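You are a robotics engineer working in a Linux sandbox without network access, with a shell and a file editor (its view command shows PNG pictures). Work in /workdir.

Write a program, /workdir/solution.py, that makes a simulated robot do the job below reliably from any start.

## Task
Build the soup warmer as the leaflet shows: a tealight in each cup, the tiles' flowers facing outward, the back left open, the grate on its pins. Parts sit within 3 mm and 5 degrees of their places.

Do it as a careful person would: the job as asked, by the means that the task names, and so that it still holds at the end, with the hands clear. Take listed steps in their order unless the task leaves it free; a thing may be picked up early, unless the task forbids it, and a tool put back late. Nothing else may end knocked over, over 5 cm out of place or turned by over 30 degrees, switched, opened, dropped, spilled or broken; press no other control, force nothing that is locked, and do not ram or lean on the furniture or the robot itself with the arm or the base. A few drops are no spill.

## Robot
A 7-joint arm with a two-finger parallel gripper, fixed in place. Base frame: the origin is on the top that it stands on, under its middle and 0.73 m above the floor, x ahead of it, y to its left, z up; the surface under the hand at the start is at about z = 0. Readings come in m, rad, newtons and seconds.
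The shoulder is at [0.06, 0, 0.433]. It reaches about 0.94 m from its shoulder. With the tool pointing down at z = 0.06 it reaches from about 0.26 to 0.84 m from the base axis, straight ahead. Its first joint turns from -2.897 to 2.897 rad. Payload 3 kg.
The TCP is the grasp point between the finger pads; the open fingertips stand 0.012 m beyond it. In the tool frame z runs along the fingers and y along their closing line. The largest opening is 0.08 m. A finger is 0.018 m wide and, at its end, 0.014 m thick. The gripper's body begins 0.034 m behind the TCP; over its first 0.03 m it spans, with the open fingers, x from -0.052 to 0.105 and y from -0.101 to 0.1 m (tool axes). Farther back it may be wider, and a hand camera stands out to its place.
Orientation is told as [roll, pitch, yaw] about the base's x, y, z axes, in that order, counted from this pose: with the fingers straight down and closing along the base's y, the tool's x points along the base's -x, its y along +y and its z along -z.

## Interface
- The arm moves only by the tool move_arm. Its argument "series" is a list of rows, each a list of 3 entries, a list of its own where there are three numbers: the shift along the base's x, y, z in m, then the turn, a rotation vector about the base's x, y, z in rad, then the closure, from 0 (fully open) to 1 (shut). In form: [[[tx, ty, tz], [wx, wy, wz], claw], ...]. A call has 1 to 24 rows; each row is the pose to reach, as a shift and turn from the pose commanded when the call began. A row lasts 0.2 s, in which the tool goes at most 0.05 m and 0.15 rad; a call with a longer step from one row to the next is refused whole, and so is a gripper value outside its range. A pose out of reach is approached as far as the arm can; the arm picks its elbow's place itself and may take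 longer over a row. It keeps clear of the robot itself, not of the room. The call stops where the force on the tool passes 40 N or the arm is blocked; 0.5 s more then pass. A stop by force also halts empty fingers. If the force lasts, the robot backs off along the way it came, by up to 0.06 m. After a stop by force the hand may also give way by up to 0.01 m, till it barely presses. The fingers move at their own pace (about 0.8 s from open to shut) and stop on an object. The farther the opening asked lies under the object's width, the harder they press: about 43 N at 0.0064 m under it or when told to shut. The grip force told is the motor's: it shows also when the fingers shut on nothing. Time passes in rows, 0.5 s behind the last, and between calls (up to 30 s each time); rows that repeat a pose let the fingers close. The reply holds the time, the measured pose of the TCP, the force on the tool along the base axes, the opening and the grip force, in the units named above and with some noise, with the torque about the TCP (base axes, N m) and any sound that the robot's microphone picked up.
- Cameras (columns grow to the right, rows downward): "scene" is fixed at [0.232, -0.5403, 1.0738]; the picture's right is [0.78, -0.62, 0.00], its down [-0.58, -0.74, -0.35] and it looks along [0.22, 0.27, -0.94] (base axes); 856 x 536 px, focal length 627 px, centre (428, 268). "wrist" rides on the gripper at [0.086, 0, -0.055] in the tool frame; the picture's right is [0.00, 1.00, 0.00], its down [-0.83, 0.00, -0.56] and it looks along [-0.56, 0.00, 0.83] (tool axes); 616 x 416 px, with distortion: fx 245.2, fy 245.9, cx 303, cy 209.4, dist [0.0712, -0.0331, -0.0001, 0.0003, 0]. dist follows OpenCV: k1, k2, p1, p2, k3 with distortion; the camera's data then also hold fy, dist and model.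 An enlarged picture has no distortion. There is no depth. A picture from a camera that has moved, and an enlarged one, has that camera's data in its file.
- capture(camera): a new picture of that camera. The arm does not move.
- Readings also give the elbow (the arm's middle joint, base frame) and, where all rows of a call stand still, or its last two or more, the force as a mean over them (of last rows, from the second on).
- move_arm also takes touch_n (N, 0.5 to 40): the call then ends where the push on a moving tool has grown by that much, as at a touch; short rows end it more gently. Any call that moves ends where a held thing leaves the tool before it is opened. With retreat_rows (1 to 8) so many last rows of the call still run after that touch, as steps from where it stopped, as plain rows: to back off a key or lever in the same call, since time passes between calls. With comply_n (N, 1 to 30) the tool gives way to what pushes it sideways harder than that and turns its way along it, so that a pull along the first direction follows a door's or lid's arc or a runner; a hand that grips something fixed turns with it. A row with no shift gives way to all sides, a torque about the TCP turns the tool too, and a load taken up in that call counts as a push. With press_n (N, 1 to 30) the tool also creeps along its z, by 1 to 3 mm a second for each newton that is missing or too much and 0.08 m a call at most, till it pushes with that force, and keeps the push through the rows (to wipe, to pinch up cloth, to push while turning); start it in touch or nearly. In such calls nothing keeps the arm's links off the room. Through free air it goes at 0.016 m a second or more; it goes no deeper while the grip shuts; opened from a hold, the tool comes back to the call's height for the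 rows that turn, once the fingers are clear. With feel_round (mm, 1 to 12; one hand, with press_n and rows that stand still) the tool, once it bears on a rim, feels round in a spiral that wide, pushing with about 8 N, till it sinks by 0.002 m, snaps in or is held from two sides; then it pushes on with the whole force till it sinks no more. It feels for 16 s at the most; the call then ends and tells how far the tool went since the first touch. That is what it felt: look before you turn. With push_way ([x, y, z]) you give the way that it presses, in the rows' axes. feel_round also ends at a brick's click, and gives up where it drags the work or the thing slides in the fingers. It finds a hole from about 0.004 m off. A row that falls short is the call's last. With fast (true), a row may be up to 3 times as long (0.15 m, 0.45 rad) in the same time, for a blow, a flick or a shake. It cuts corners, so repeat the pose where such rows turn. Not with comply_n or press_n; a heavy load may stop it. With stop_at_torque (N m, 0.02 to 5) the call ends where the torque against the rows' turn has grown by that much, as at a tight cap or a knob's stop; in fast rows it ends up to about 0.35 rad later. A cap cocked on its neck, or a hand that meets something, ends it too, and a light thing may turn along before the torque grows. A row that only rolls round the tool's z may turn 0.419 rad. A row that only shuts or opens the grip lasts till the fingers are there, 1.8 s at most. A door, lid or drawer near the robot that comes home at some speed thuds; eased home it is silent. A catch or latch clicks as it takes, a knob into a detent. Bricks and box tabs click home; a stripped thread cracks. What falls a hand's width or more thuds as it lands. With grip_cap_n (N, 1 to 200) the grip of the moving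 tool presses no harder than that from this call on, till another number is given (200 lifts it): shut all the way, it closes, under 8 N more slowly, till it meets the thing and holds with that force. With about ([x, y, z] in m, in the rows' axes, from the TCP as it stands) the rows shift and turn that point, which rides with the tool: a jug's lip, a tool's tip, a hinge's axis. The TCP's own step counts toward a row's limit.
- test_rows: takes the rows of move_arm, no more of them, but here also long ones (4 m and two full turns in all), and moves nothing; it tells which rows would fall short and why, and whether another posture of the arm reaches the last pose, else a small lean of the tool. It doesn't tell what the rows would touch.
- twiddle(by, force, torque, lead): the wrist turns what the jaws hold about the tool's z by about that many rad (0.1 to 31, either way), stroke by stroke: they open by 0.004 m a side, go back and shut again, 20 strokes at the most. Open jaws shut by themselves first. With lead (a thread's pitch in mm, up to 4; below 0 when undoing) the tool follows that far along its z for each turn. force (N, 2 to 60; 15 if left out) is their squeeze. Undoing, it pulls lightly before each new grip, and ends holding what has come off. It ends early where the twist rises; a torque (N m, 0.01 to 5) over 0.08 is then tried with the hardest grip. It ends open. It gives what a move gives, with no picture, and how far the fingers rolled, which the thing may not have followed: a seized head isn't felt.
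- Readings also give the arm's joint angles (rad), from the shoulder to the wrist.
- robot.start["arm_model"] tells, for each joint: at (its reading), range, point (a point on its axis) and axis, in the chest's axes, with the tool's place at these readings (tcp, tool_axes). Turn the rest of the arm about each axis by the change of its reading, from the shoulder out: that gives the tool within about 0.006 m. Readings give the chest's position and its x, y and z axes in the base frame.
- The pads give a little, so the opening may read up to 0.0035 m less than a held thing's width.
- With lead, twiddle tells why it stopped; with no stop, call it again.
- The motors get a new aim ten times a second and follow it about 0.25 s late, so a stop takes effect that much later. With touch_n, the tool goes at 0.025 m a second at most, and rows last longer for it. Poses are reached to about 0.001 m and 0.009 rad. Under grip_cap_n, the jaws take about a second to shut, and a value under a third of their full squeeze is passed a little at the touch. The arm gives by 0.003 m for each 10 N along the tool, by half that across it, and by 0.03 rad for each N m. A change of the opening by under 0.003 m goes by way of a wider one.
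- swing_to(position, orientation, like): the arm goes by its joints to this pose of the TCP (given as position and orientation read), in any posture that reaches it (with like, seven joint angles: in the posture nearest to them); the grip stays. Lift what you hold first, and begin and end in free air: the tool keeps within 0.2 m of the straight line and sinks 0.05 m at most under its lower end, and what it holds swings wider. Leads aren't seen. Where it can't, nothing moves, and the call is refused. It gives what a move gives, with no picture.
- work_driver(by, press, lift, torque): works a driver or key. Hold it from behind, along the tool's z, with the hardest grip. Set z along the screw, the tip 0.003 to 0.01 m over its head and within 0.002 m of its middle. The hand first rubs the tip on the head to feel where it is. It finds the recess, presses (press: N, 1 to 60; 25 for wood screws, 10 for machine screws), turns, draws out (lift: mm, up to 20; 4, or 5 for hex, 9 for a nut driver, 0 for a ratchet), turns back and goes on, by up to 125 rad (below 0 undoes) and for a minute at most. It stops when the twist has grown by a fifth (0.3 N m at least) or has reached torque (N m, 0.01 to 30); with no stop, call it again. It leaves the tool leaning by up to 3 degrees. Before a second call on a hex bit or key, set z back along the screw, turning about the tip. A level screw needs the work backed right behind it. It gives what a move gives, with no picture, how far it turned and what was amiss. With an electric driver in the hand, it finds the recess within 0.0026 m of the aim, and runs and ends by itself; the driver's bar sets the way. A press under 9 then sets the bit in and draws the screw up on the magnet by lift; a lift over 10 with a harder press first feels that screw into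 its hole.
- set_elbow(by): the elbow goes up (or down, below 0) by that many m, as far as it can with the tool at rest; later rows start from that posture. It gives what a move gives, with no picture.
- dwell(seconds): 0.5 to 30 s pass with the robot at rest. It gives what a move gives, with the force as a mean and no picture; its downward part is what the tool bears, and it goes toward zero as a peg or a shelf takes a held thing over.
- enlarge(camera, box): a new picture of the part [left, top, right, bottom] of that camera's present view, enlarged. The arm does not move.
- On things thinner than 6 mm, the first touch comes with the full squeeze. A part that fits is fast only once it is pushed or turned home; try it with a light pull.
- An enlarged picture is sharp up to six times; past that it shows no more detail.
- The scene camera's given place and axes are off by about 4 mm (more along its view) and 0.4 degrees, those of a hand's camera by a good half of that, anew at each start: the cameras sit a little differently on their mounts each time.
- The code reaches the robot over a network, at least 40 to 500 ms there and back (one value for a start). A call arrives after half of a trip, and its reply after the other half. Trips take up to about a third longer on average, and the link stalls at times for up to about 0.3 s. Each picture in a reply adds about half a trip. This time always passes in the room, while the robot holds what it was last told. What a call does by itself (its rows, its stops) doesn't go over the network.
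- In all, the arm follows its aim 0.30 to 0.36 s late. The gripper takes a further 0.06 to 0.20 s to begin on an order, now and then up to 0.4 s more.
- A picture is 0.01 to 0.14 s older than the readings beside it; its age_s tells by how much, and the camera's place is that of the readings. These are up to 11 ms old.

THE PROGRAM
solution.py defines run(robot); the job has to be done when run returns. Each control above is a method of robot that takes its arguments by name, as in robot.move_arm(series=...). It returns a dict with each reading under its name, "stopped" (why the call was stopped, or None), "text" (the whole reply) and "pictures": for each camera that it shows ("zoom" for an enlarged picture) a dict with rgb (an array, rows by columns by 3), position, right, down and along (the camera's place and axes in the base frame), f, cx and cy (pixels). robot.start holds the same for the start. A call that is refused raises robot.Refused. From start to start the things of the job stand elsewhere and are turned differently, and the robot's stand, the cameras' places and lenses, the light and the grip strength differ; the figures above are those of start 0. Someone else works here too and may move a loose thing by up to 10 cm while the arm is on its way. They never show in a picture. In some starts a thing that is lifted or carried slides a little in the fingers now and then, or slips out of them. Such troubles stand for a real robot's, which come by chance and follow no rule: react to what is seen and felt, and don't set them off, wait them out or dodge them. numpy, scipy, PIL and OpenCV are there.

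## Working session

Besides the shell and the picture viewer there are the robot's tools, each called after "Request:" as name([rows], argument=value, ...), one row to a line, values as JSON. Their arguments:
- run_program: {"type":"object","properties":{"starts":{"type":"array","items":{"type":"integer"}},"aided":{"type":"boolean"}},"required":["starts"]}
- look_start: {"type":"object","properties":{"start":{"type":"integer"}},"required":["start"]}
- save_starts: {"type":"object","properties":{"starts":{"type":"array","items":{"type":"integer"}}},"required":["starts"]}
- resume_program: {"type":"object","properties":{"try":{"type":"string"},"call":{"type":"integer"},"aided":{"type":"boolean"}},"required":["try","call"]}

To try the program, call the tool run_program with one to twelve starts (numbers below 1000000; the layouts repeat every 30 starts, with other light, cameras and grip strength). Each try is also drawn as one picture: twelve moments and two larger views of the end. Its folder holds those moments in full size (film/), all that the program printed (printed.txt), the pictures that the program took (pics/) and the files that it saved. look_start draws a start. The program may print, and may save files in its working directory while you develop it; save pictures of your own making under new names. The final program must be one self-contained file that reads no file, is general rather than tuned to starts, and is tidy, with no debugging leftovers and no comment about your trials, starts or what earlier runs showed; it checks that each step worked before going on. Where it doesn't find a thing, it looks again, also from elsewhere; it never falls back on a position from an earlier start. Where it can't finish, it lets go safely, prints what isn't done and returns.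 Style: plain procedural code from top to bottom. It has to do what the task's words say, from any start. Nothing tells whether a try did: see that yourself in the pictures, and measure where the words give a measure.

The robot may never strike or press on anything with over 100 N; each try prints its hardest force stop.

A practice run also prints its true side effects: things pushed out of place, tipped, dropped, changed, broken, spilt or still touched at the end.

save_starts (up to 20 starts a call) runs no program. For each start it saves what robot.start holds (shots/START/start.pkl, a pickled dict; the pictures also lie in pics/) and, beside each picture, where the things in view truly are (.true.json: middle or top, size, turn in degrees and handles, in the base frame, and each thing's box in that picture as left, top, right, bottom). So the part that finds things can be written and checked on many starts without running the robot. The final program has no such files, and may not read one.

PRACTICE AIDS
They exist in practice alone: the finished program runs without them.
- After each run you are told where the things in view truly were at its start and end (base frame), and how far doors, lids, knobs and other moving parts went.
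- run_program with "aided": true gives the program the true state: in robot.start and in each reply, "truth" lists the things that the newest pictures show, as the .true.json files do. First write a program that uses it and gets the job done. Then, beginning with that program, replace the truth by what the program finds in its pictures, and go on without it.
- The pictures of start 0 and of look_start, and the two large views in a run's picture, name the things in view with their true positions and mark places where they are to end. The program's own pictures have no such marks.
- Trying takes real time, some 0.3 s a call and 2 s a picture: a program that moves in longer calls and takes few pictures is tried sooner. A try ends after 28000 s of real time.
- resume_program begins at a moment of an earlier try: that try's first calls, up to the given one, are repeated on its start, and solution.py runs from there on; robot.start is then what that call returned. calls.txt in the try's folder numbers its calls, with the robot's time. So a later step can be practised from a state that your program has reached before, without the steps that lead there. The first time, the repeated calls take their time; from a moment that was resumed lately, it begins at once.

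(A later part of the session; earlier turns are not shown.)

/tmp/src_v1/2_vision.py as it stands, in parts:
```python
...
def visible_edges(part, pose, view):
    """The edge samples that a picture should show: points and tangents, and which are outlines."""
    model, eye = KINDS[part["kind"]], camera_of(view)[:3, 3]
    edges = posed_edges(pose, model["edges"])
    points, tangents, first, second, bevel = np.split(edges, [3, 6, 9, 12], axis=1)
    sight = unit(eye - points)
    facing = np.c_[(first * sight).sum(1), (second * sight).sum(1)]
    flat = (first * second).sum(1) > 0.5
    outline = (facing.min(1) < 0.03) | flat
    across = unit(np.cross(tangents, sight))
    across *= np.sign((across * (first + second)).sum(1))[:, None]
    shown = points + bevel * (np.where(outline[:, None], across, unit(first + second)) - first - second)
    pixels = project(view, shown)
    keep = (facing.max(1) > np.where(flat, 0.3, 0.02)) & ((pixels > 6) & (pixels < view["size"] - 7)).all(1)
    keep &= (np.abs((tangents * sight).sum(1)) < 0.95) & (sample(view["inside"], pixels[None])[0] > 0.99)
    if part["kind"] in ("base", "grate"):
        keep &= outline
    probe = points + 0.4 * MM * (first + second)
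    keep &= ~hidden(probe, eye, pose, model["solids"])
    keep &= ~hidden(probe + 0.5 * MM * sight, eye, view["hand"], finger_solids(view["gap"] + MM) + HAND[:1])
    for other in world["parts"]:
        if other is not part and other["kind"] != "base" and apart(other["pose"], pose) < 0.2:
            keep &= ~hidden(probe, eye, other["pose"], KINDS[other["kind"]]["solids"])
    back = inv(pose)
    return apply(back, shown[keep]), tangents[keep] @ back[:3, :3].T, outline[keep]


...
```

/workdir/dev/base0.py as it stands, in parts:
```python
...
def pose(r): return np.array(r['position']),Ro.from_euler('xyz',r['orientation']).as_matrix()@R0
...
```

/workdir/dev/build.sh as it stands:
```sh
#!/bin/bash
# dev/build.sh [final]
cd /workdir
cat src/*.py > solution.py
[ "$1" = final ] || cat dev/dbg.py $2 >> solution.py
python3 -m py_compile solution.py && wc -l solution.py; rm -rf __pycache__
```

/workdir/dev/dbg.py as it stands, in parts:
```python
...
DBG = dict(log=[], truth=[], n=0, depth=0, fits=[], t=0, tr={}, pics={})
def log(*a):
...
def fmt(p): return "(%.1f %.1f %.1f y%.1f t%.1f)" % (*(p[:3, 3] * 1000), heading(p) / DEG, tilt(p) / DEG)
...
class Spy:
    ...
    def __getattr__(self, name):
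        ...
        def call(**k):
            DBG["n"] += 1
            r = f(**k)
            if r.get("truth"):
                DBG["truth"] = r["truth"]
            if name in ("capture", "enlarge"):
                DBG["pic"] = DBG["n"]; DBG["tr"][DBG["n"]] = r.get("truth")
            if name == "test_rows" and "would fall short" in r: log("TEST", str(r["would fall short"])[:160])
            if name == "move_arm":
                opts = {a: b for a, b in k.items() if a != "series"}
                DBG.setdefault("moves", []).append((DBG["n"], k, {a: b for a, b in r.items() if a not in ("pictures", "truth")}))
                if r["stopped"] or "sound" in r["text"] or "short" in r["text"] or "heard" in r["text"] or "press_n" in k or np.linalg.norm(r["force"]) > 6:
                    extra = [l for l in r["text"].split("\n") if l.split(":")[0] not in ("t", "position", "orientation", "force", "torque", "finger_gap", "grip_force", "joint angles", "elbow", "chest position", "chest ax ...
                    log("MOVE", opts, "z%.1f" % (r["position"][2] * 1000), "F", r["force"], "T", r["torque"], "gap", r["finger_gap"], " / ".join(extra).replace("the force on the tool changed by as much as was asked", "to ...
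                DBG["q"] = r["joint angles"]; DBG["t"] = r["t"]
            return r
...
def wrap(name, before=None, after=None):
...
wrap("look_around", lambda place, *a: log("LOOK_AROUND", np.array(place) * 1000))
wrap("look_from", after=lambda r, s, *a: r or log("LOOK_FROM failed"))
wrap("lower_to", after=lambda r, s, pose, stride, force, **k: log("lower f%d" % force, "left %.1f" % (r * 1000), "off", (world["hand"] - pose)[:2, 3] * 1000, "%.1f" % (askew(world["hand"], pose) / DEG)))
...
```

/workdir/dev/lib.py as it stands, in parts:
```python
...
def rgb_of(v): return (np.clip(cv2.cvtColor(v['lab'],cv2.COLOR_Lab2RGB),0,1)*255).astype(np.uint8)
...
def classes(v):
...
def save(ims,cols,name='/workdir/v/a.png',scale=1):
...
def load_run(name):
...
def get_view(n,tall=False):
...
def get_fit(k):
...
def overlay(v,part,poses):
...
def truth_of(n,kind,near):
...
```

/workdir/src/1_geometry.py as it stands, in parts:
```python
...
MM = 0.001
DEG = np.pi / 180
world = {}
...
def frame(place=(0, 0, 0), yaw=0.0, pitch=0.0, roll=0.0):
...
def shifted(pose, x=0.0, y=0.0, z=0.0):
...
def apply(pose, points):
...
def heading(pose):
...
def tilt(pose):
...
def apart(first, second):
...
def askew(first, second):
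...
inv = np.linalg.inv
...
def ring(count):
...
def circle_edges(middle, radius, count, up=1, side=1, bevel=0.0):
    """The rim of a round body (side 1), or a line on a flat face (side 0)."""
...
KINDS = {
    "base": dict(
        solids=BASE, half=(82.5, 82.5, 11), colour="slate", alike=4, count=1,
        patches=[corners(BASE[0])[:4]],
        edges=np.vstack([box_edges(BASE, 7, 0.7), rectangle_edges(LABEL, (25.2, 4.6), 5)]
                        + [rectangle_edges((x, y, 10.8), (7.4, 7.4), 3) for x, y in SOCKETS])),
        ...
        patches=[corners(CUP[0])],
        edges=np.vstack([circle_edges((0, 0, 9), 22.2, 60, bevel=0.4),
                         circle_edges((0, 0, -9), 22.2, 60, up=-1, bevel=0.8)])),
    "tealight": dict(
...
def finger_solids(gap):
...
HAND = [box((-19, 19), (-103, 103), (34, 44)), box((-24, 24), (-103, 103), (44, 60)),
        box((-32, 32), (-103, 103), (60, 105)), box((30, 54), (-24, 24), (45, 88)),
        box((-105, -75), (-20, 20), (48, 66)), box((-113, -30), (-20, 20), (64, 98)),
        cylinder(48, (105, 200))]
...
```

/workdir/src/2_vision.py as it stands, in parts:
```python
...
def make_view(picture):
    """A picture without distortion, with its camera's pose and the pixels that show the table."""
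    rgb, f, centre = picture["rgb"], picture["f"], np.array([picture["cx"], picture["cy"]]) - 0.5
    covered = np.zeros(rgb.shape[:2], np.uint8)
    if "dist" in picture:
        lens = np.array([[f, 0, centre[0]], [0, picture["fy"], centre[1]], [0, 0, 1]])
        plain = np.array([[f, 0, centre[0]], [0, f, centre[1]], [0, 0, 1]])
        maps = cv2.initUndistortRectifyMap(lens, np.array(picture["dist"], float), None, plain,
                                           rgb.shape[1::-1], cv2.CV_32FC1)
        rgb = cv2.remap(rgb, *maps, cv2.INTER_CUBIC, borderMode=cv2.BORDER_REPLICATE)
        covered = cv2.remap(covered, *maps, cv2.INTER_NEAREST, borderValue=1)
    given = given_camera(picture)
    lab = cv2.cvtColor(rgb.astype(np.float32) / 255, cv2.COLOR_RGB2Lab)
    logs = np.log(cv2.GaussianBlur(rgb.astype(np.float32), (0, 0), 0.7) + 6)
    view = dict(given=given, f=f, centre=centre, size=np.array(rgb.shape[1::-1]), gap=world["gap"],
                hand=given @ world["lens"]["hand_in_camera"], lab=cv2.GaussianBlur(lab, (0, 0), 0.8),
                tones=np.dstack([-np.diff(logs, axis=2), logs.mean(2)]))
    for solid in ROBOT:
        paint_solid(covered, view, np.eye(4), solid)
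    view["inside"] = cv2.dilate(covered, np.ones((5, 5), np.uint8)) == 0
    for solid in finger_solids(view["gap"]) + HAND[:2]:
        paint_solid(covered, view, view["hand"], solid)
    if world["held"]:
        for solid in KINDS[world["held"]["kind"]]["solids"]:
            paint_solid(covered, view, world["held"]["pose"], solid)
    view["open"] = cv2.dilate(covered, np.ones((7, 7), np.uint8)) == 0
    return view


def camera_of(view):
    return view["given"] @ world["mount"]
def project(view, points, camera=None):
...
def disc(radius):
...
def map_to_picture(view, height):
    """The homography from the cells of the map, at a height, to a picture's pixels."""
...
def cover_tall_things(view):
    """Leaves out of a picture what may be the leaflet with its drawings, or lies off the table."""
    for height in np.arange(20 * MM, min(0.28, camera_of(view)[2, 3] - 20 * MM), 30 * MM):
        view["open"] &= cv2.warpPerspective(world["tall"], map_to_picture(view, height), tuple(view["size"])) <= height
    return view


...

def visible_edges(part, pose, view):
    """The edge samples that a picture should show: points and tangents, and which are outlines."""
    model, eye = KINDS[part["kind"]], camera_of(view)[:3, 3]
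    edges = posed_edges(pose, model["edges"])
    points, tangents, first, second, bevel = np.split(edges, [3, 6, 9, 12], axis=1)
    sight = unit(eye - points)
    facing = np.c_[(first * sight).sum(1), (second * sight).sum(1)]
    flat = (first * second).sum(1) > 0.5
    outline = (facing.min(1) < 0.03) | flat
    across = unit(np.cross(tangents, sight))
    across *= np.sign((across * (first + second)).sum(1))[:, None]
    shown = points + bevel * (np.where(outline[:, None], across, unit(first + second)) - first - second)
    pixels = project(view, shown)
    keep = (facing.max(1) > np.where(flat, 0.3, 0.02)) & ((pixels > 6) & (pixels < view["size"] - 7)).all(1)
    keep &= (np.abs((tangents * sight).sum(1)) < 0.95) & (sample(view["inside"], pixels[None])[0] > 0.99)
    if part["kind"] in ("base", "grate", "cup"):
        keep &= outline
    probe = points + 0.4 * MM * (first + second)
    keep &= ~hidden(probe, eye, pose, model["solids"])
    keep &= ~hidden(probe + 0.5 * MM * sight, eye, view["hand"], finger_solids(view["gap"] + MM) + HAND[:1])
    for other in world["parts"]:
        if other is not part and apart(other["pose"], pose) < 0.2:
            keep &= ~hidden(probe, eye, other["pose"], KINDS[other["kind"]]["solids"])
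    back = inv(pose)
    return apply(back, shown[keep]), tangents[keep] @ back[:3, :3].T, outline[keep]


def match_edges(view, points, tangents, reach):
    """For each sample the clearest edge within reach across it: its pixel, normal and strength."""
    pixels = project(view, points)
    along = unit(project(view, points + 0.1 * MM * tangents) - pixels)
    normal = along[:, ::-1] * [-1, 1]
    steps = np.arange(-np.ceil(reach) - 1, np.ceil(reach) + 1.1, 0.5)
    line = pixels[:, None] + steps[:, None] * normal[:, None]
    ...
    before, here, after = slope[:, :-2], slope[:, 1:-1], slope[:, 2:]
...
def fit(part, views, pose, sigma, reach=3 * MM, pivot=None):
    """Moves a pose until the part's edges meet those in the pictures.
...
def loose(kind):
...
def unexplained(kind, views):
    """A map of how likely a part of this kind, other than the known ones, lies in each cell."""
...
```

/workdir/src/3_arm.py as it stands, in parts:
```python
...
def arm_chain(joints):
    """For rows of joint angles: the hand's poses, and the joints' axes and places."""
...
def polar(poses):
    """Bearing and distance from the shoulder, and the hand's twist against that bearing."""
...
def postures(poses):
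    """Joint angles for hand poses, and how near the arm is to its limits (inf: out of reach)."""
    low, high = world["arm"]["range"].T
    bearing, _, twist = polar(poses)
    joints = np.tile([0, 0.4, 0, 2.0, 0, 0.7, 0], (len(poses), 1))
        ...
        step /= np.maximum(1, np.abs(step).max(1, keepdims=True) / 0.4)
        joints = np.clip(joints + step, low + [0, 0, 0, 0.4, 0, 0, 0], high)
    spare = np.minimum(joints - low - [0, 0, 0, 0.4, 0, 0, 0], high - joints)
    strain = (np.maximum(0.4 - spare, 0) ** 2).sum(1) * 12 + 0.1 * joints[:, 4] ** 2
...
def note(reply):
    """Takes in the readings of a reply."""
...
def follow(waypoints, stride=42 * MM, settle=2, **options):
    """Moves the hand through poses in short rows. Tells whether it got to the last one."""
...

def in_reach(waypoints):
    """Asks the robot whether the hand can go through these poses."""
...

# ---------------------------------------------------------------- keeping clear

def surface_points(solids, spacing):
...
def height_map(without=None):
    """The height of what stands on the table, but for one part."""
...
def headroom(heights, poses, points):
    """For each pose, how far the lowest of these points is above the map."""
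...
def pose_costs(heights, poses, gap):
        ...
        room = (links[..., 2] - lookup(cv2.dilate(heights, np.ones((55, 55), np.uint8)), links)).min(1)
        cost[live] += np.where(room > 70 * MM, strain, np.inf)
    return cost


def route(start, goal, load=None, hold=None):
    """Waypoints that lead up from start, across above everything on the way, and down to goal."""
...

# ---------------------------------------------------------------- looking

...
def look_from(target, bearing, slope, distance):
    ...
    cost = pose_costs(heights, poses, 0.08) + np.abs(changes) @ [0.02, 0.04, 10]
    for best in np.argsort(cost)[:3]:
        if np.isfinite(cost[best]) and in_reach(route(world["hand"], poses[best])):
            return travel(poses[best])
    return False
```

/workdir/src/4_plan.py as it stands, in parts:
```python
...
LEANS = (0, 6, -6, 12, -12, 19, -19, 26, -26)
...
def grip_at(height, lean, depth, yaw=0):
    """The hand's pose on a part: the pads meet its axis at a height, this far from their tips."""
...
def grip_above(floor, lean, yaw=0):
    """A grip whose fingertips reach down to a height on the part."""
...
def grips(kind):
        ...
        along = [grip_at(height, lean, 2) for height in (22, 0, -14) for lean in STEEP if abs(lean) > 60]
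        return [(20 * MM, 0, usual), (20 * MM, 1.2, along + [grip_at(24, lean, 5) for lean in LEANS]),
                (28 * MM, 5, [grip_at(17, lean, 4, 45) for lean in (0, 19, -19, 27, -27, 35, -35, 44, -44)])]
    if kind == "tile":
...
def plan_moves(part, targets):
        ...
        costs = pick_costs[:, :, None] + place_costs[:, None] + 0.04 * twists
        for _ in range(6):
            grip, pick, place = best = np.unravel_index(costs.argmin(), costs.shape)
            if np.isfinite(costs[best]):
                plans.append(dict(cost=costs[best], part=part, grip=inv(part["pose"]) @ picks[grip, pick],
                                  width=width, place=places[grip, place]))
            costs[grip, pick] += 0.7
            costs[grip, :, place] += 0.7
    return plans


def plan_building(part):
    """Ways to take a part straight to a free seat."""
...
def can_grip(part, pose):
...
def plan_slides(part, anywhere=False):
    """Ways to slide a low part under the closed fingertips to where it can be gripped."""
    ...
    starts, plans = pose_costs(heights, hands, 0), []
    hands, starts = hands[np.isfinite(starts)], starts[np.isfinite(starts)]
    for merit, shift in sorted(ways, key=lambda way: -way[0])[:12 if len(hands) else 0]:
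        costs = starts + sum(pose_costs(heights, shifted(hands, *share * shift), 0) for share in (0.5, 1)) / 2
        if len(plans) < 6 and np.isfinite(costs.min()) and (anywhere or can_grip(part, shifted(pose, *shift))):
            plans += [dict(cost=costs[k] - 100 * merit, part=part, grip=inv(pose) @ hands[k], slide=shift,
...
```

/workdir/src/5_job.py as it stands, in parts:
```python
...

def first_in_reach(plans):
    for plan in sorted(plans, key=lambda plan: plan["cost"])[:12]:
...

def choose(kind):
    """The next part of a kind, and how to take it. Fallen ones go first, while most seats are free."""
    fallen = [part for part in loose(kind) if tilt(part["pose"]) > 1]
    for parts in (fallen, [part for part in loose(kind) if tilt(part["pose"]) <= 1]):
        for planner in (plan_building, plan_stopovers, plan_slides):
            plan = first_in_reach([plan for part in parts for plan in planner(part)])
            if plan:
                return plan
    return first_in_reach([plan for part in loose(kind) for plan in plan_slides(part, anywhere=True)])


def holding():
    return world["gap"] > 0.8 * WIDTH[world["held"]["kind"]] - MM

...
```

```bash
cd /workdir && cp -r src /tmp/src_v2 && python3 - <<'E'
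p='src/3_arm.py'; s=open(p).read()
a=s.index('def in_reach'); b=s.index('# ---------------------------------------------------------------- keeping clear')
s=s[:a]+s[b:]
a=s.index('def route('); b=s.index('# ---------------------------------------------------------------- looking')
s=s[:a]+'''def raised(pose, lift):
    """A pose lifted, and moved away from the robot if the arm cannot fold that far; with its posture."""
    outward = frame(yaw=polar(pose)[0])[:3, 0]
    poses = np.array([shifted(pose, *(outward * more * MM + [0, 0, lift])) for more in range(0, 160, 20)])
    joints, strain = postures(poses)
    first = np.isfinite(strain).argmax()
    return poses[first], joints[first]


def route(start, goal):
    """The poses over start and goal between which the arm swings clear of everything, and its postures."""
    load, points = world["held"], surface_points(finger_solids(0.08) + HAND, 20 * MM)
    if load:
        points = np.vstack([points, apply(world["hold"], surface_points(KINDS[load["kind"]]["solids"], 20 * MM))])
    heights = np.maximum(cv2.dilate(height_map(load), disc(24 * MM)), 80 * MM) + (22 if load else 12) * MM
    lifts = np.maximum(-headroom(heights, np.array([start, goal]), points), 0)
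    for _ in range(8):
        tops, ends = zip(raised(start, lifts[0]), raised(goal, lifts[1]))
        joints = np.linspace(*ends, 37)
        lack = np.maximum(-headroom(heights, arm_chain(joints)[0], points), 0)
        if lack.max() < 3 * MM:
            break
        lifts += np.minimum([lack[:26].max(), lack[-26:].max()], 0.08)
    return tops, joints


def swing(pose, joints):
    """Takes the hand to a pose by the joints, into this posture. Tells whether it got there."""
    orientation = Rotation.from_matrix(pose[:3, :3]).as_euler("xyz")
    try:
        note(world["robot"].swing_to(position=pose[:3, 3].tolist(), orientation=orientation.tolist(),
                                     like=joints.tolist()))
    except world["robot"].Refused:
        return False
    return apart(world["hand"], pose) < 5 * MM and askew(world["hand"], pose) < 2 * DEG


def travel(goal):
    """Goes up, across and down to a pose above the table. Tells whether the hand is there."""
    start = world["hand"]
    (first, last), joints = route(start, goal)
    rise, fall = first[2, 3] - start[2, 3], last[2, 3] - goal[2, 3]
    if rise > 4 * MM:
        follow([shifted(start, z=z * MM) for z in (3, 12, 70) if z * MM < rise] + [first], settle=0)
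    bow = polar(np.array([first, last]))[1].max() * (1 - np.cos((joints[-1, 0] - joints[0, 0]) / 2))
    legs = 1 + int(np.sqrt(bow / 0.15))
    for posture in joints[36 // legs:-1:36 // legs]:
        swing(arm_chain(posture[None])[0][0], posture)
    if not swing(last, joints[-1]):
        return False
    return fall < 4 * MM or follow([shifted(goal, z=min(fall, 70 * MM)), goal])


'''+s[b:]
s=s.replace('''    low, high = world["arm"]["range"].T
    bearing''','''    low, high = world["arm"]["range"].T + np.outer([0.4, -0.08], np.arange(7) == 3)
    bearing''')
s=s.replace("joints = np.clip(joints + step, low + [0, 0, 0, 0.4, 0, 0, 0], high)","joints = np.clip(joints + step, low, high)")
s=s.replace("spare = np.minimum(joints - low - [0, 0, 0, 0.4, 0, 0, 0], high - joints)","spare = np.minimum(joints - low, high - joints)")
s=s.replace('''        cost[live] += np.where(room > 70 * MM, strain, np.inf)
''','''        lifted = wrist - world["arm"]["points"][0]
        lifted[:, 2] = np.minimum(lifted[:, 2] + 0.1, 0)
        cost[live] += np.where((room > 70 * MM) & (np.linalg.norm(lifted, axis=1) > 0.235), strain, np.inf)
''')
s=s.replace('''    for best in np.argsort(cost)[:3]:
        if np.isfinite(cost[best]) and in_reach(route(world["hand"], poses[best])):
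            return travel(poses[best])
    return False''','''    return np.isfinite(cost.min()) and travel(poses[cost.argmin()])''')
open(p,'w').write(s)

p='src/5_job.py'; s=open(p).read()
a=s.index('def first_in_reach'); b=s.index('def holding')
s=s[:a]+'''def choose(kind):
    """The next part of a kind, and how to take it. Fallen ones go first, while most seats are free."""
    fallen = [part for part in loose(kind) if tilt(part["pose"]) > 1]
    others = [part for part in loose(kind) if tilt(part["pose"]) <= 1]
    ways = [(parts, planner) for parts in (fallen, others) for planner in (plan_building, plan_stopovers, plan_slides)]
    for parts, planner in ways + [(loose(kind), lambda part: plan_slides(part, anywhere=True))]:
        plans = [plan for part in parts for plan in planner(part)]
        if plans:
            return min(plans, key=lambda plan: plan["cost"])
    return None


'''+s[b:]
open(p,'w').write(s)

p='src/4_plan.py'; s=open(p).read()
old=s[s.index('        for _ in range(6):\n            grip, pick'):s.index('    return plans\n\n\ndef plan_building')]
s=s.replace(old,'''        grip, pick, place = best = np.unravel_index(costs.argmin(), costs.shape)
        if np.isfinite(costs[best]):
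            plans.append(dict(cost=costs[best], part=part, grip=inv(part["pose"]) @ picks[grip, pick],
                              width=width, place=places[grip, place]))
''')
old=s[s.index('        if len(plans) < 6 and'):]
s=s.replace(old,'''        if len(plans) < 3 and np.isfinite(costs.min()) and (anywhere or can_grip(part, shifted(pose, *shift))):
            hand = hands[costs.argmin()]
            plans.append(dict(cost=costs.min() - 100 * merit, part=part, grip=inv(pose) @ hand, slide=shift,
                              place=shifted(hand, *shift)))
    return plans
''')
s=s.replace('''    hands, starts = hands[np.isfinite(starts)], starts[np.isfinite(starts)]
''','''    starts += part["failures"] * world["chance"].random(len(starts))
    hands, starts = hands[np.isfinite(starts)], starts[np.isfinite(starts)]
''')
open(p,'w').write(s)

p='dev/dbg.py'; s=open(p).read()
s=s.replace('''            r = f(**k)
''','''            try: r = f(**k)
            except Exception as e:
                log("REFUSED", name, str(k)[:200], str(e)[:200]); raise
''')
s=s.replace('if name == "move_arm":','if name in ("move_arm", "swing_to"):')
s=s.replace('if a != "series"}','if a not in ("series", "like", "position", "orientation")}')
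s=s.replace('''                DBG["q"] = r["joint angles"]''','''                if name == "swing_to" and np.abs(np.array(r["joint angles"]) - k["like"]).max() > 0.5: log("POSTURE", np.array(r["joint angles"]), np.array(k["like"]))
                DBG["q"] = r["joint angles"]''')
s=s.replace('''wrap("look_from",''','''wrap("travel", after=lambda r, s, goal: r or log("TRAVEL failed", fmt(goal), fmt(world["hand"])))
wrap("look_from",''')
open(p,'w').write(s)
E
python3 - <<'E'
import pickle,numpy as np
print(pickle.load(open('/workdir/runs/011_start0/self.pkl','rb'))[1]['range'])
E
grep -n "in_reach\|route(" src/*; (ONLY=post python3 dev/tworld.py 10:58 10:238 0:144 8 & ONLY=post python3 dev/tworld.py 17:-100 24:30 24:210 18:144 ; wait)
```

```text
[[-2.86234  2.86234]
 [-1.72788  1.72788]
 [-2.86234  2.86234]
 [ 0.10472  3.03687]
 [-2.86234  2.86234]
 [-0.57596  3.12414]
 [-3.64774  2.07694]]
src/3_arm.py:167:def route(start, goal):
src/3_arm.py:198:    (first, last), joints = route(start, goal)
17 po0.0 t0/0 | po0.8 t6/6 | po1.5 t26/26 | post NONE ['(171 120 10 y-100 t90)'] 18s
24 po3.3 t48/42 | po0.0 t0/0 | po0.3 t0/0 | po2.2 t35/35 9s
10 po0.0 t0/0 | po0.3 t0/0 | po1.7 t26/26 | post NONE ['(266 -91 10 y58 t90)'] 44s
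10 po0.0 t0/0 | po0.3 t0/0 | po1.7 t26/26 | post NONE ['(266 -91 10 y-122 t90)'] 44s
0 po4.7 t0/0 SPOT | po3.5 t20/70 | po0.0 t0/0 | po1.2 t19/19 | po2.4 t35/35 15s
24 po0.0 t0/0 | po0.3 t0/0 | po1.7 t35/35 | po5.5 t42/42 SLIDE[ 67.6 -18.1] | po2.0 t32/32 SLIDE[67.6 18.1] | po6.6 t0/0 SPOT | po4.4 t20/70 77s
8 po0.0 t0/0 | po0.2 t12/12 | po1.5 t26/26 | po8.4 t44/44 13s
18 po3.9 t24/24 SLIDE[18.1 67.6] | po5.4 t0/0 SPOT | po3.5 t20/70 | po0.0 t0/0 | po0.5 t12/12 | po1.1 t26/26 30s
```

```bash
cd /workdir && sed -i 's/np.outer(\[0.4, -0.08\]/np.outer([0.4, -0.03]/; s/lifted\[:, 2\] + 0.1, 0/lifted[:, 2] + 0.075, 0/; s/axis=1) > 0.235)/axis=1) > 0.232)/' src/3_arm.py && (ONLY=post python3 dev/tworld.py 10:58 10:238  & ONLY=post python3 dev/tworld.py 17:-100 24:210 ; wait)
```

```text
10 po0.0 t0/0 | po0.2 t0/0 | po1.3 t26/26 | post NONE ['(266 -91 10 y58 t90)'] 45s
17 po0.0 t0/0 | po0.8 t6/6 | po1.3 t19/19 | po9.5 t42/42 SLIDE[ 60.6 -35. ] | po3.4 t32/32 SLIDE[ 67.6 -18.1] | po3.1 t48/42 SPOT | po0.0 t0/0 47s
10 po0.0 t0/0 | po0.2 t0/0 | po1.3 t26/26 | post NONE ['(266 -91 10 y-122 t90)'] 45s
24 po0.0 t0/0 | po0.2 t0/0 | po1.7 t35/35 | po5.2 t42/42 SLIDE[ 67.6 -18.1] | po1.7 t24/24 SLIDE[67.6 18.1] | po6.2 t0/0 SPOT | po4.2 t20/70 73s
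```

```bash
cd /workdir && python3 - <<'E'
p='src/4_plan.py'; s=open(p).read()
s=s.replace('''        return [(20 * MM, 0, usual), (20 * MM, 1.2, along + [grip_at(24, lean, 5) for lean in LEANS]),
                (28 * MM, 5, [grip_at(17, lean, 4, 45) for lean in (0, 19, -19, 27, -27, 35, -35, 44, -44)])]''','''        wide = LEANS + (33, -33, 39, -39, 45, -45)
        return [(20 * MM, 0, usual), (20 * MM, 1.2, along + [grip_at(24, lean, 5) for lean in LEANS]),
                (28 * MM, 5, [grip_at(17, lean, 4, 45) for lean in wide]),
                (73 * MM, 2, [frame(roll=side * 90 * DEG) @ grip_above(-7.5, lean) for lean in wide for side in (1, -1)])]''')
open(p,'w').write(s)
E
(ONLY=post python3 dev/tworld.py 10:58 10:238 18:144 0:144 & ONLY=post python3 dev/tworld.py 17:-100 17:80 24:210 19:144; wait)
```

```text
10 po7.1 t32/32 SLIDE[-43.5  11.6] | po9.9 t33/33 SPOT | po3.5 t20/70 | po0.1 t0/0 | po0.9 t19/19 | po1.6 t26/26 33s
17 po0.0 t0/0 | po0.8 t6/6 | po1.3 t19/19 | po9.5 t42/42 SLIDE[ 60.6 -35. ] | po7.3 t33/33 SPOT | po3.6 t26/64 36s
10 po6.9 t32/32 SLIDE[-43.5  11.6] | po10.0 t33/33 SPOT | po3.5 t20/70 | po0.0 t0/0 | po0.9 t19/19 | po1.6 t26/26 34s
17 po0.0 t0/0 | po0.8 t6/6 | po1.3 t19/19 | po9.3 t42/42 SLIDE[ 60.6 -35. ] | po7.3 t33/33 SPOT | po3.6 t26/64 37s
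18 po3.3 t24/24 SLIDE[-22.5  39. ] | po6.1 t12/12 SPOT | po3.5 t20/70 | po0.0 t0/0 | po0.5 t12/12 | po0.8 t19/19 36s
24 po5.2 t42/42 SLIDE[ 67.6 -18.1] | po8.1 t39/39 SPOT | po3.6 t26/64 | po0.0 t0/0 | po0.2 t0/0 | po1.7 t35/35 31s
0 po4.7 t0/0 SPOT | po3.5 t20/70 | po0.0 t0/0 | po0.9 t19/19 | po2.1 t35/35 22s
19 po4.3 t10/10 SLIDE[-49.5  49.5] | po6.8 t19/19 SPOT | po3.5 t20/70 | po0.4 t12/12 | po0.5 t12/12 | po1.2 t26/26 33s
```

```bash
cd /workdir && python3 - <<'E'
exec(open('dev/lib.py').read())
load_run('010_start0')
ims=[]
for k in (47,48,54):
    part,vs,F=get_fit(k); v=vs[0]
    t=truth_of(v['n'],'cup',F['out'][0]); T=F['out'][0].copy(); T[:3,3]=t['centre']
    ims.append(overlay(v,part,[F['out'][0],T]))
load_run('010_start13')
for n in (63,66,69):
    ims.append(rgb_of(get_view(n)))
save(ims,3,scale=0.85)
E
```

```text
(no output)
```

View /workdir/v/a.png

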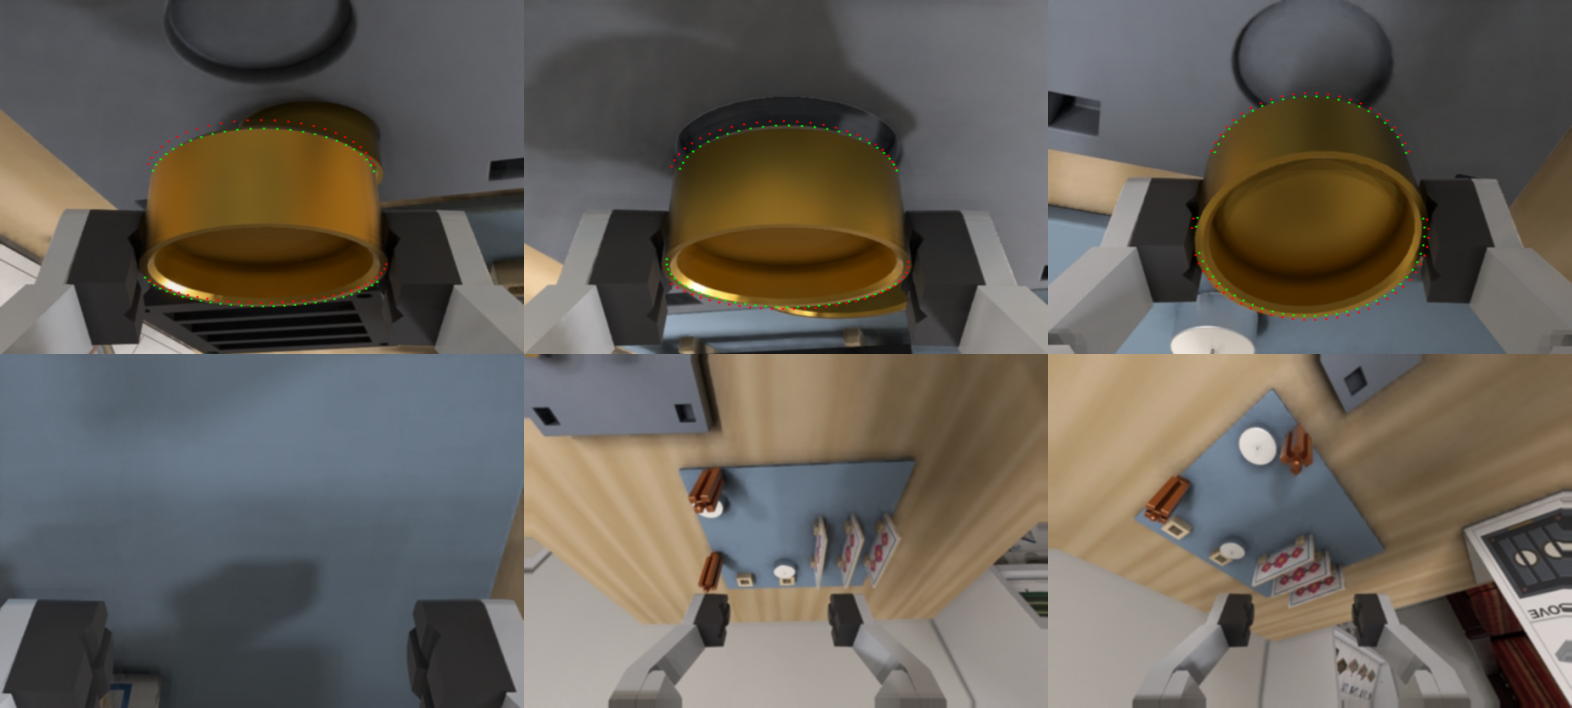

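```bash
cd /workdir && cat > dev/holds.py <<'E'
exec(open('/workdir/dev/lib.py').read())
# errors of in-hand fits in the hand's level frame
import collections
R=collections.defaultdict(list)
for run in sorted(sum([glob.glob('/workdir/runs/%s*'%a) for a in sys.argv[1:]],[])):
    load_run(run.split('/')[-1]); print(run.split('/')[-1], world['mount'][:3,3]*1000, end=': ')
    M=collections.defaultdict(list)
    for k,F in enumerate(D['fits']):
        if 'sigma' in F: continue
        t=truth_of(F['views'][0],F['kind'],F['out'][0])
        if t is None: continue
        H=F['pivot']; e=frame(yaw=heading(H))[:3,:3].T@(F['out'][0][:3,3]-t['centre'])*1000
        lean=np.arctan2(-H[2,0],H[2,2])/DEG
        M[F['kind']].append('%.1f,%.1f,%.1f@%.0f'%(*e,lean)); R[F['kind']].append(e)
    print(); [print('  ',k,' '.join(v)) for k,v in M.items()]
for k,v in R.items(): print(k,len(v),np.median(v,0),np.std(v,0))
E
python3 dev/holds.py 010
```

```text
010_start0 [-0.3  1.5 -7.2]: 
   cup 1.1,-0.2,-0.1@-6 1.4,0.1,-0.4@-6 2.7,0.5,0.1@-19 3.6,0.9,-1.3@-19 2.8,0.0,-2.3@-0 0.7,0.2,-1.5@7
   tealight 0.3,0.5,-0.9@0 0.2,0.4,-0.3@1 0.4,-0.2,-0.4@6 -0.5,-0.3,0.3@6
   post 1.2,-0.4,-0.4@-10 -0.4,0.1,-1.9@70 -0.8,-0.6,-2.7@70 0.6,-0.1,-0.6@-0 0.5,0.4,-0.3@-0 -0.2,0.3,-1.1@19 0.2,0.0,-0.3@19 0.0,0.2,-0.9@26 -0.3,-0.3,-0.4@25
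   tile 0.2,-0.3,-0.7@-0 0.3,-0.8,-0.9@-1 0.3,0.1,0.3@-0 0.1,0.6,0.4@-0 -0.4,0.3,0.2@-0 0.0,0.2,0.6@0
   grate -0.7,0.3,0.1@6 -0.1,1.1,-0.2@6
010_start10 [-1.8 -0.9 -2.4]: 
   cup 1.0,0.9,0.3@0 1.2,0.9,-0.0@-0 0.6,1.0,0.2@12 1.2,0.8,-0.3@12
   tealight 0.2,0.9,0.1@6 0.3,0.4,0.1@5 0.8,-0.6,-0.1@-12 0.9,-0.1,-0.2@-12
   post 0.8,1.3,0.1@0 0.7,1.3,-0.2@-0 0.7,0.7,-0.6@-0 1.3,0.2,-0.8@0 1.2,0.5,-0.3@26 0.5,1.1,-0.7@25
010_start13 [-0.6 -1.1 -0. ]: 
   cup 1.1,-0.6,0.2@-0 1.0,-0.2,-0.5@-0 1.4,-1.2,-0.2@-19 1.4,-1.3,0.2@-19
   tealight 0.5,-0.0,-0.8@6 -0.2,-0.2,-0.6@5
010_start17 [-0.6 -0.5  3.3]: 
   cup 0.5,0.1,-0.3@0 0.6,-0.5,0.3@-0 0.9,-0.3,-0.7@12 1.4,-0.0,-0.4@11 1.4,-0.4,0.3@10
   tealight 0.6,-0.5,-0.7@-0 -0.1,-0.0,0.5@0 -0.5,-0.7,0.5@12 -0.6,-0.9,0.6@12
   post 0.3,-0.1,-0.7@26 0.6,-0.4,-0.9@6 0.4,-0.8,-0.0@6
cup 19 [ 1.2  0.  -0.2] [0.8 0.7 0.7]
tealight 14 [ 0.2 -0.2 -0.1] [0.4 0.5 0.5]
post 18 [ 0.5  0.1 -0.6] [0.6 0.6 0.7]
tile 6 [0.2 0.1 0.3] [0.2 0.5 0.6]
grate 2 [-0.4  0.7 -0.1] [0.3 0.4 0.2]
```

```bash
cd /workdir && python3 - <<'E'
exec(open('dev/lib.py').read())
load_run('010_start13')
ks=[k for k,F in enumerate(D['fits']) if F['kind']=='cup' and 'sigma' not in F]
ims=[]
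for k in ks[1:3]:
    part,vs,F=get_fit(k); v=vs[0]; P=F['out'][0]
    c=project(v,P[:3,3]); sc=2.6
    M=np.array([[sc,0,390-sc*c[0]],[0,sc,340-sc*c[1]]]); im=cv2.warpAffine(rgb_of(v),M,(780,680),flags=cv2.INTER_CUBIC)
    for r,z in ((22.2,9),(22.2,-9),(20.7,9)):
        for u in project(v,apply(P,(ring(40)*r+[0,0,z])*MM)):
            cv2.circle(im,tuple(np.round(((u-c)*sc+[390,340])*16).astype(int)),20,(0,255,0),-1,cv2.LINE_AA,4)
    ims.append(im)
save(ims,2)
E
```

```text
(no output)
```

View /workdir/v/a.png

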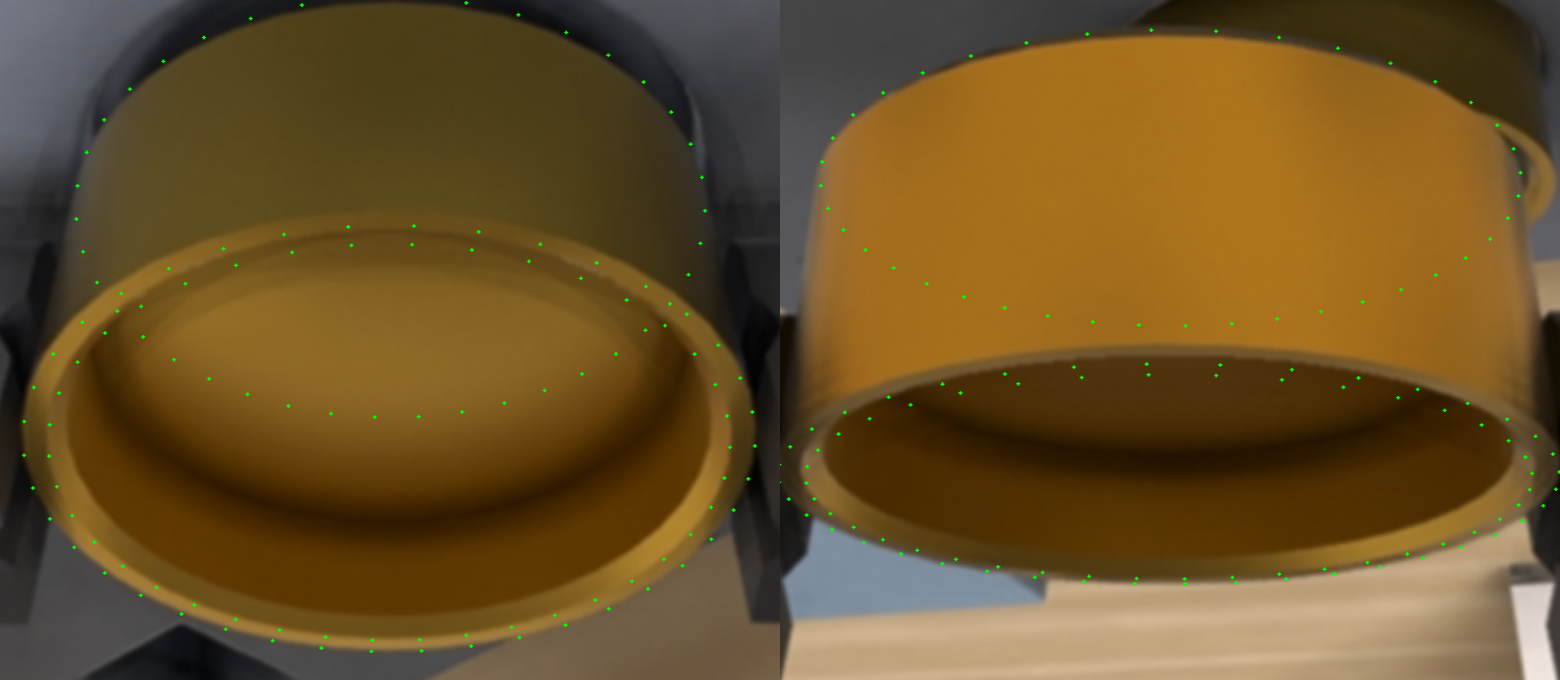

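```bash
cd /workdir && cat > dev/t9.py <<'E'
exec(open('/workdir/dev/lib.py').read())
src=open('/workdir/src/2_vision.py').read()
a=src.index('def visible_edges'); exec(src[a:src.index('def match_edges')].replace('("base", "grate", "cup")','ONLY_OUT'))
data=[]
for run in ('010_start0','010_start10','010_start13','010_start17'):
    load_run(run); prev=None
    for k,F in enumerate(D['fits']):
        if F['kind']=='cup' and len(F['views'])<=2:
            part,vs,F=get_fit(k); t=truth_of(F['views'][-1],'cup',F['out'][0])
            if t is None or t['tilt']>2 or np.linalg.norm(t['centre']-F['out'][0][:3,3])>.008: continue
            data.append((part,vs,F,t,dict(world)))
def ev(name):
    R={'hold':[],'rest':[]}
    for part,vs,F,t,w in data:
        world.update(w)
        if 'sigma' in F: p,s=fit(part,vs,F['pose'],F['sigma'],F['reach'],F['pivot']); key='rest'
        else: p,s=fit(part,vs,F['pose'],[1.5 * MM, 0.3 * MM, 1.5 * MM, 0.4 * DEG, 2 * DEG, 0.4 * DEG],2.5*MM,F['pivot']); key='hold'
        H=vs[-1]['hand']; L=frame(yaw=heading(H))[:3,:3].T
        R[key].append([*L@(p[:3,3]-t['centre'])*1000,(L@p[:3,2])[0]/DEG,s])
    np.set_printoptions(precision=2)
    print(name,*['%s med %s sd %s'%(k,np.median(v,0),np.std(v,0)) for k,v in R.items()],flush=True)
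for zb,bev,inner in [(-9,.8,0),(-8.2,.3,0),(-7.5,.3,0),(-9,.8,1),(-8.2,.3,1),(-7.5,.3,1),(-7.5,.3,2),(-8.2,.3,2)]:
    ONLY_OUT=("base","grate")+(("cup",) if inner==0 else ())
    KINDS['cup']['edges']=np.vstack([circle_edges((0, 0, 9), 22.2, 60, bevel=0.3),circle_edges((0, 0, zb), 22.2, 60, up=-1, bevel=bev)]+[circle_edges((0,0,9),20.7,40,side=0)]*(inner==2))
    ev((zb,bev,inner))
E
python3 dev/t9.py
```

```text
(-9, 0.8, 0) hold med [ 1.29  0.   -0.17  0.05  0.98] sd [0.5  0.65 0.3  0.37 0.04] rest med [ 0.82 -0.15 -0.54  0.24  0.95] sd [0.48 0.47 0.39 0.97 0.04]
(-8.2, 0.3, 0) hold med [ 0.88 -0.02 -0.06 -0.43  0.98] sd [0.44 0.65 0.29 0.41 0.06] rest med [ 0.62 -0.13 -0.45  0.14  0.97] sd [0.43 0.44 0.36 0.82 0.04]
(-7.5, 0.3, 0) hold med [ 0.35 -0.03 -0.08 -1.07  1.  ] sd [0.42 0.66 0.29 0.39 0.04] rest med [ 0.3  -0.13 -0.32  0.06  0.95] sd [0.45 0.41 0.37 0.63 0.04]
(-9, 0.8, 1) hold med [ 1.3   0.02 -0.16 -0.05  0.98] sd [0.52 0.62 0.3  0.37 0.05] rest med [ 0.69 -0.13 -0.41  0.11  0.96] sd [0.53 0.45 0.42 0.96 0.05]
(-8.2, 0.3, 1) hold med [ 1.   -0.01 -0.18 -0.61  1.  ] sd [0.42 0.64 0.31 0.33 0.04] rest med [ 0.51 -0.13 -0.4   0.06  0.97] sd [0.48 0.43 0.39 0.83 0.04]
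(-7.5, 0.3, 1) hold med [ 0.18 -0.03  0.02 -0.77  0.98] sd [0.43 0.65 0.29 0.42 0.03] rest med [ 0.23 -0.13 -0.26 -0.02  0.97] sd [0.49 0.41 0.4  0.78 0.04]
(-7.5, 0.3, 2) hold med [ 0.22 -0.03  0.04 -0.75  0.95] sd [0.4  0.66 0.29 0.46 0.03] rest med [ 0.06 -0.12 -0.09  0.05  0.75] sd [0.58 0.59 0.53 1.24 0.12]
(-8.2, 0.3, 2) hold med [ 1.02 -0.01 -0.29 -0.94  0.93] sd [0.49 0.62 0.3  0.54 0.04] rest med [ 0.17 -0.07 -0.27  0.01  0.75] sd [0.75 0.58 0.57 1.22 0.11]
```

```bash
cd /workdir && python3 - <<'E'
p='src/1_geometry.py'; s=open(p).read()
s=s.replace('''circle_edges((0, 0, 9), 22.2, 60, bevel=0.4),
                         circle_edges((0, 0, -9), 22.2, 60, up=-1, bevel=0.8)''','''circle_edges((0, 0, 9), 22.2, 60, bevel=0.3),
                         circle_edges((0, 0, -7.5), 22.2, 60, up=-1, bevel=0.3)''')
open(p,'w').write(s)
p='src/2_vision.py'; s=open(p).read()
s=s.replace('("base", "grate", "cup")','("base", "grate")')
open(p,'w').write(s)
E
python3 - <<'E'
exec(open('/workdir/dev/lib.py').read())
ims=[]
def mp(h):
    im=cv2.applyColorMap(np.clip(h*255,0,255).astype(np.uint8),cv2.COLORMAP_JET)[...,::-1]
    return im.transpose(1,0,2)[::-1,::-1].copy()
for r in ('010_start0','010_start10','010_start17','010_start13'):
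    load_run(r); ims.append(mp(height_map()/0.1))
st=[s for s in D['states'] if s[0]=='discover' and s[1]==69 and s[2]=='tealight'][0]
world['parts']=st[4]; vs=[get_view(n,True) for n in st[3]]
ims.append(mp(unexplained('tealight',vs)))
im=classes(vs[0]); ims.append(im)
save(ims,3,scale=0.6)
E
```

```text
(no output)
```

View /workdir/v/a.png

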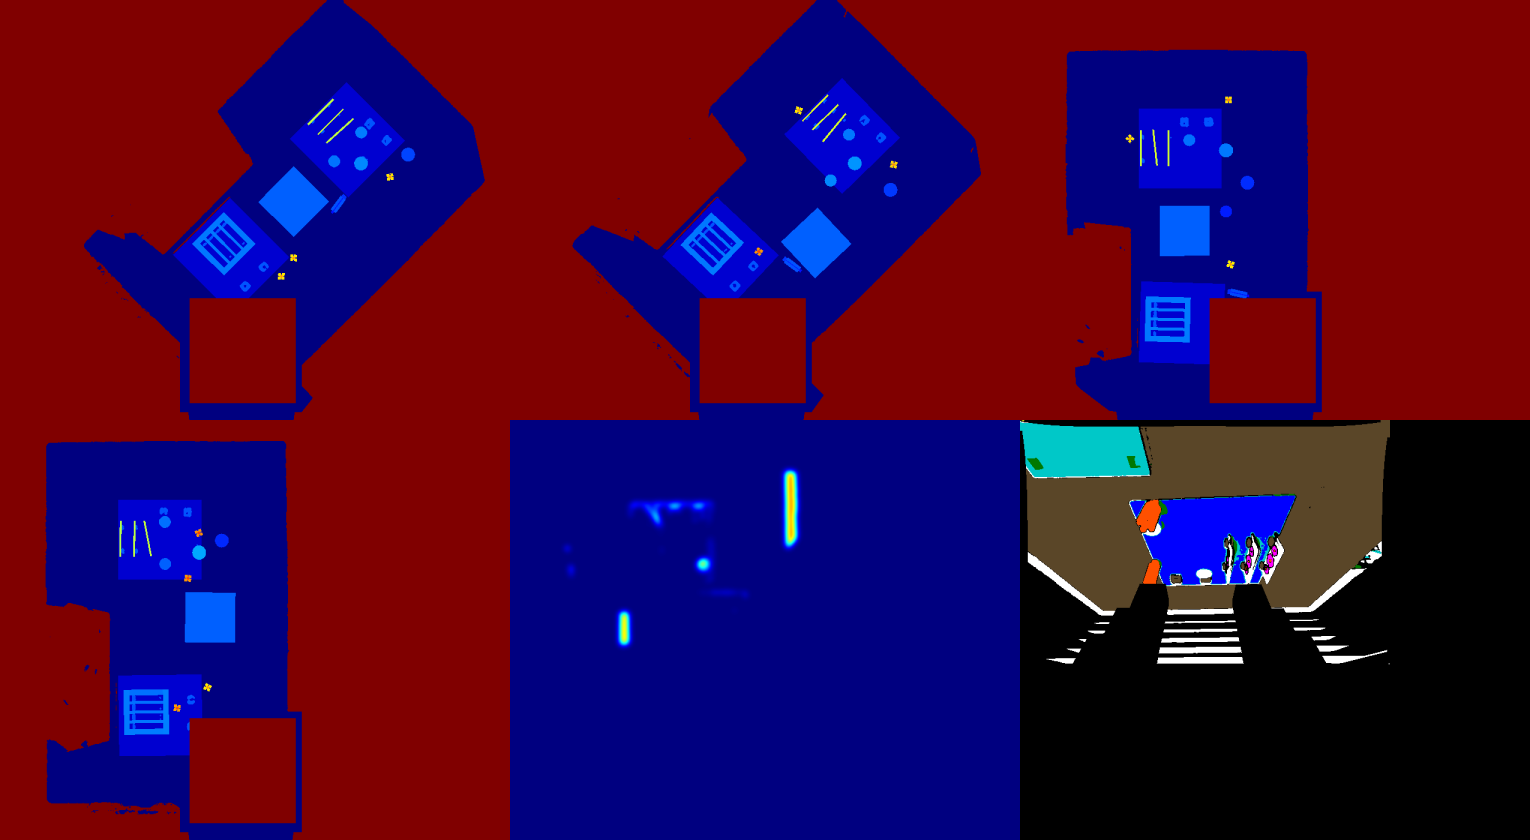

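```bash
cd /workdir && python3 - <<'E'
p='src/2_vision.py'; s=open(p).read()
old=s[s.index('    for height in np.arange(20 * MM, min(0.28'):s.index('    return view\n\n\ndef learn_wood')]
s=s.replace(old,'''    for height in np.arange(-10 * MM, min(0.28, camera_of(view)[2, 3] - 20 * MM), 30 * MM):
        view["open"] &= cv2.warpPerspective(world["tall"], map_to_picture(view, height), tuple(view["size"]),
                                            borderValue=1) < 0.1
''')
open(p,'w').write(s)
E
dev/build.sh
```

```text
1594 solution.py
```

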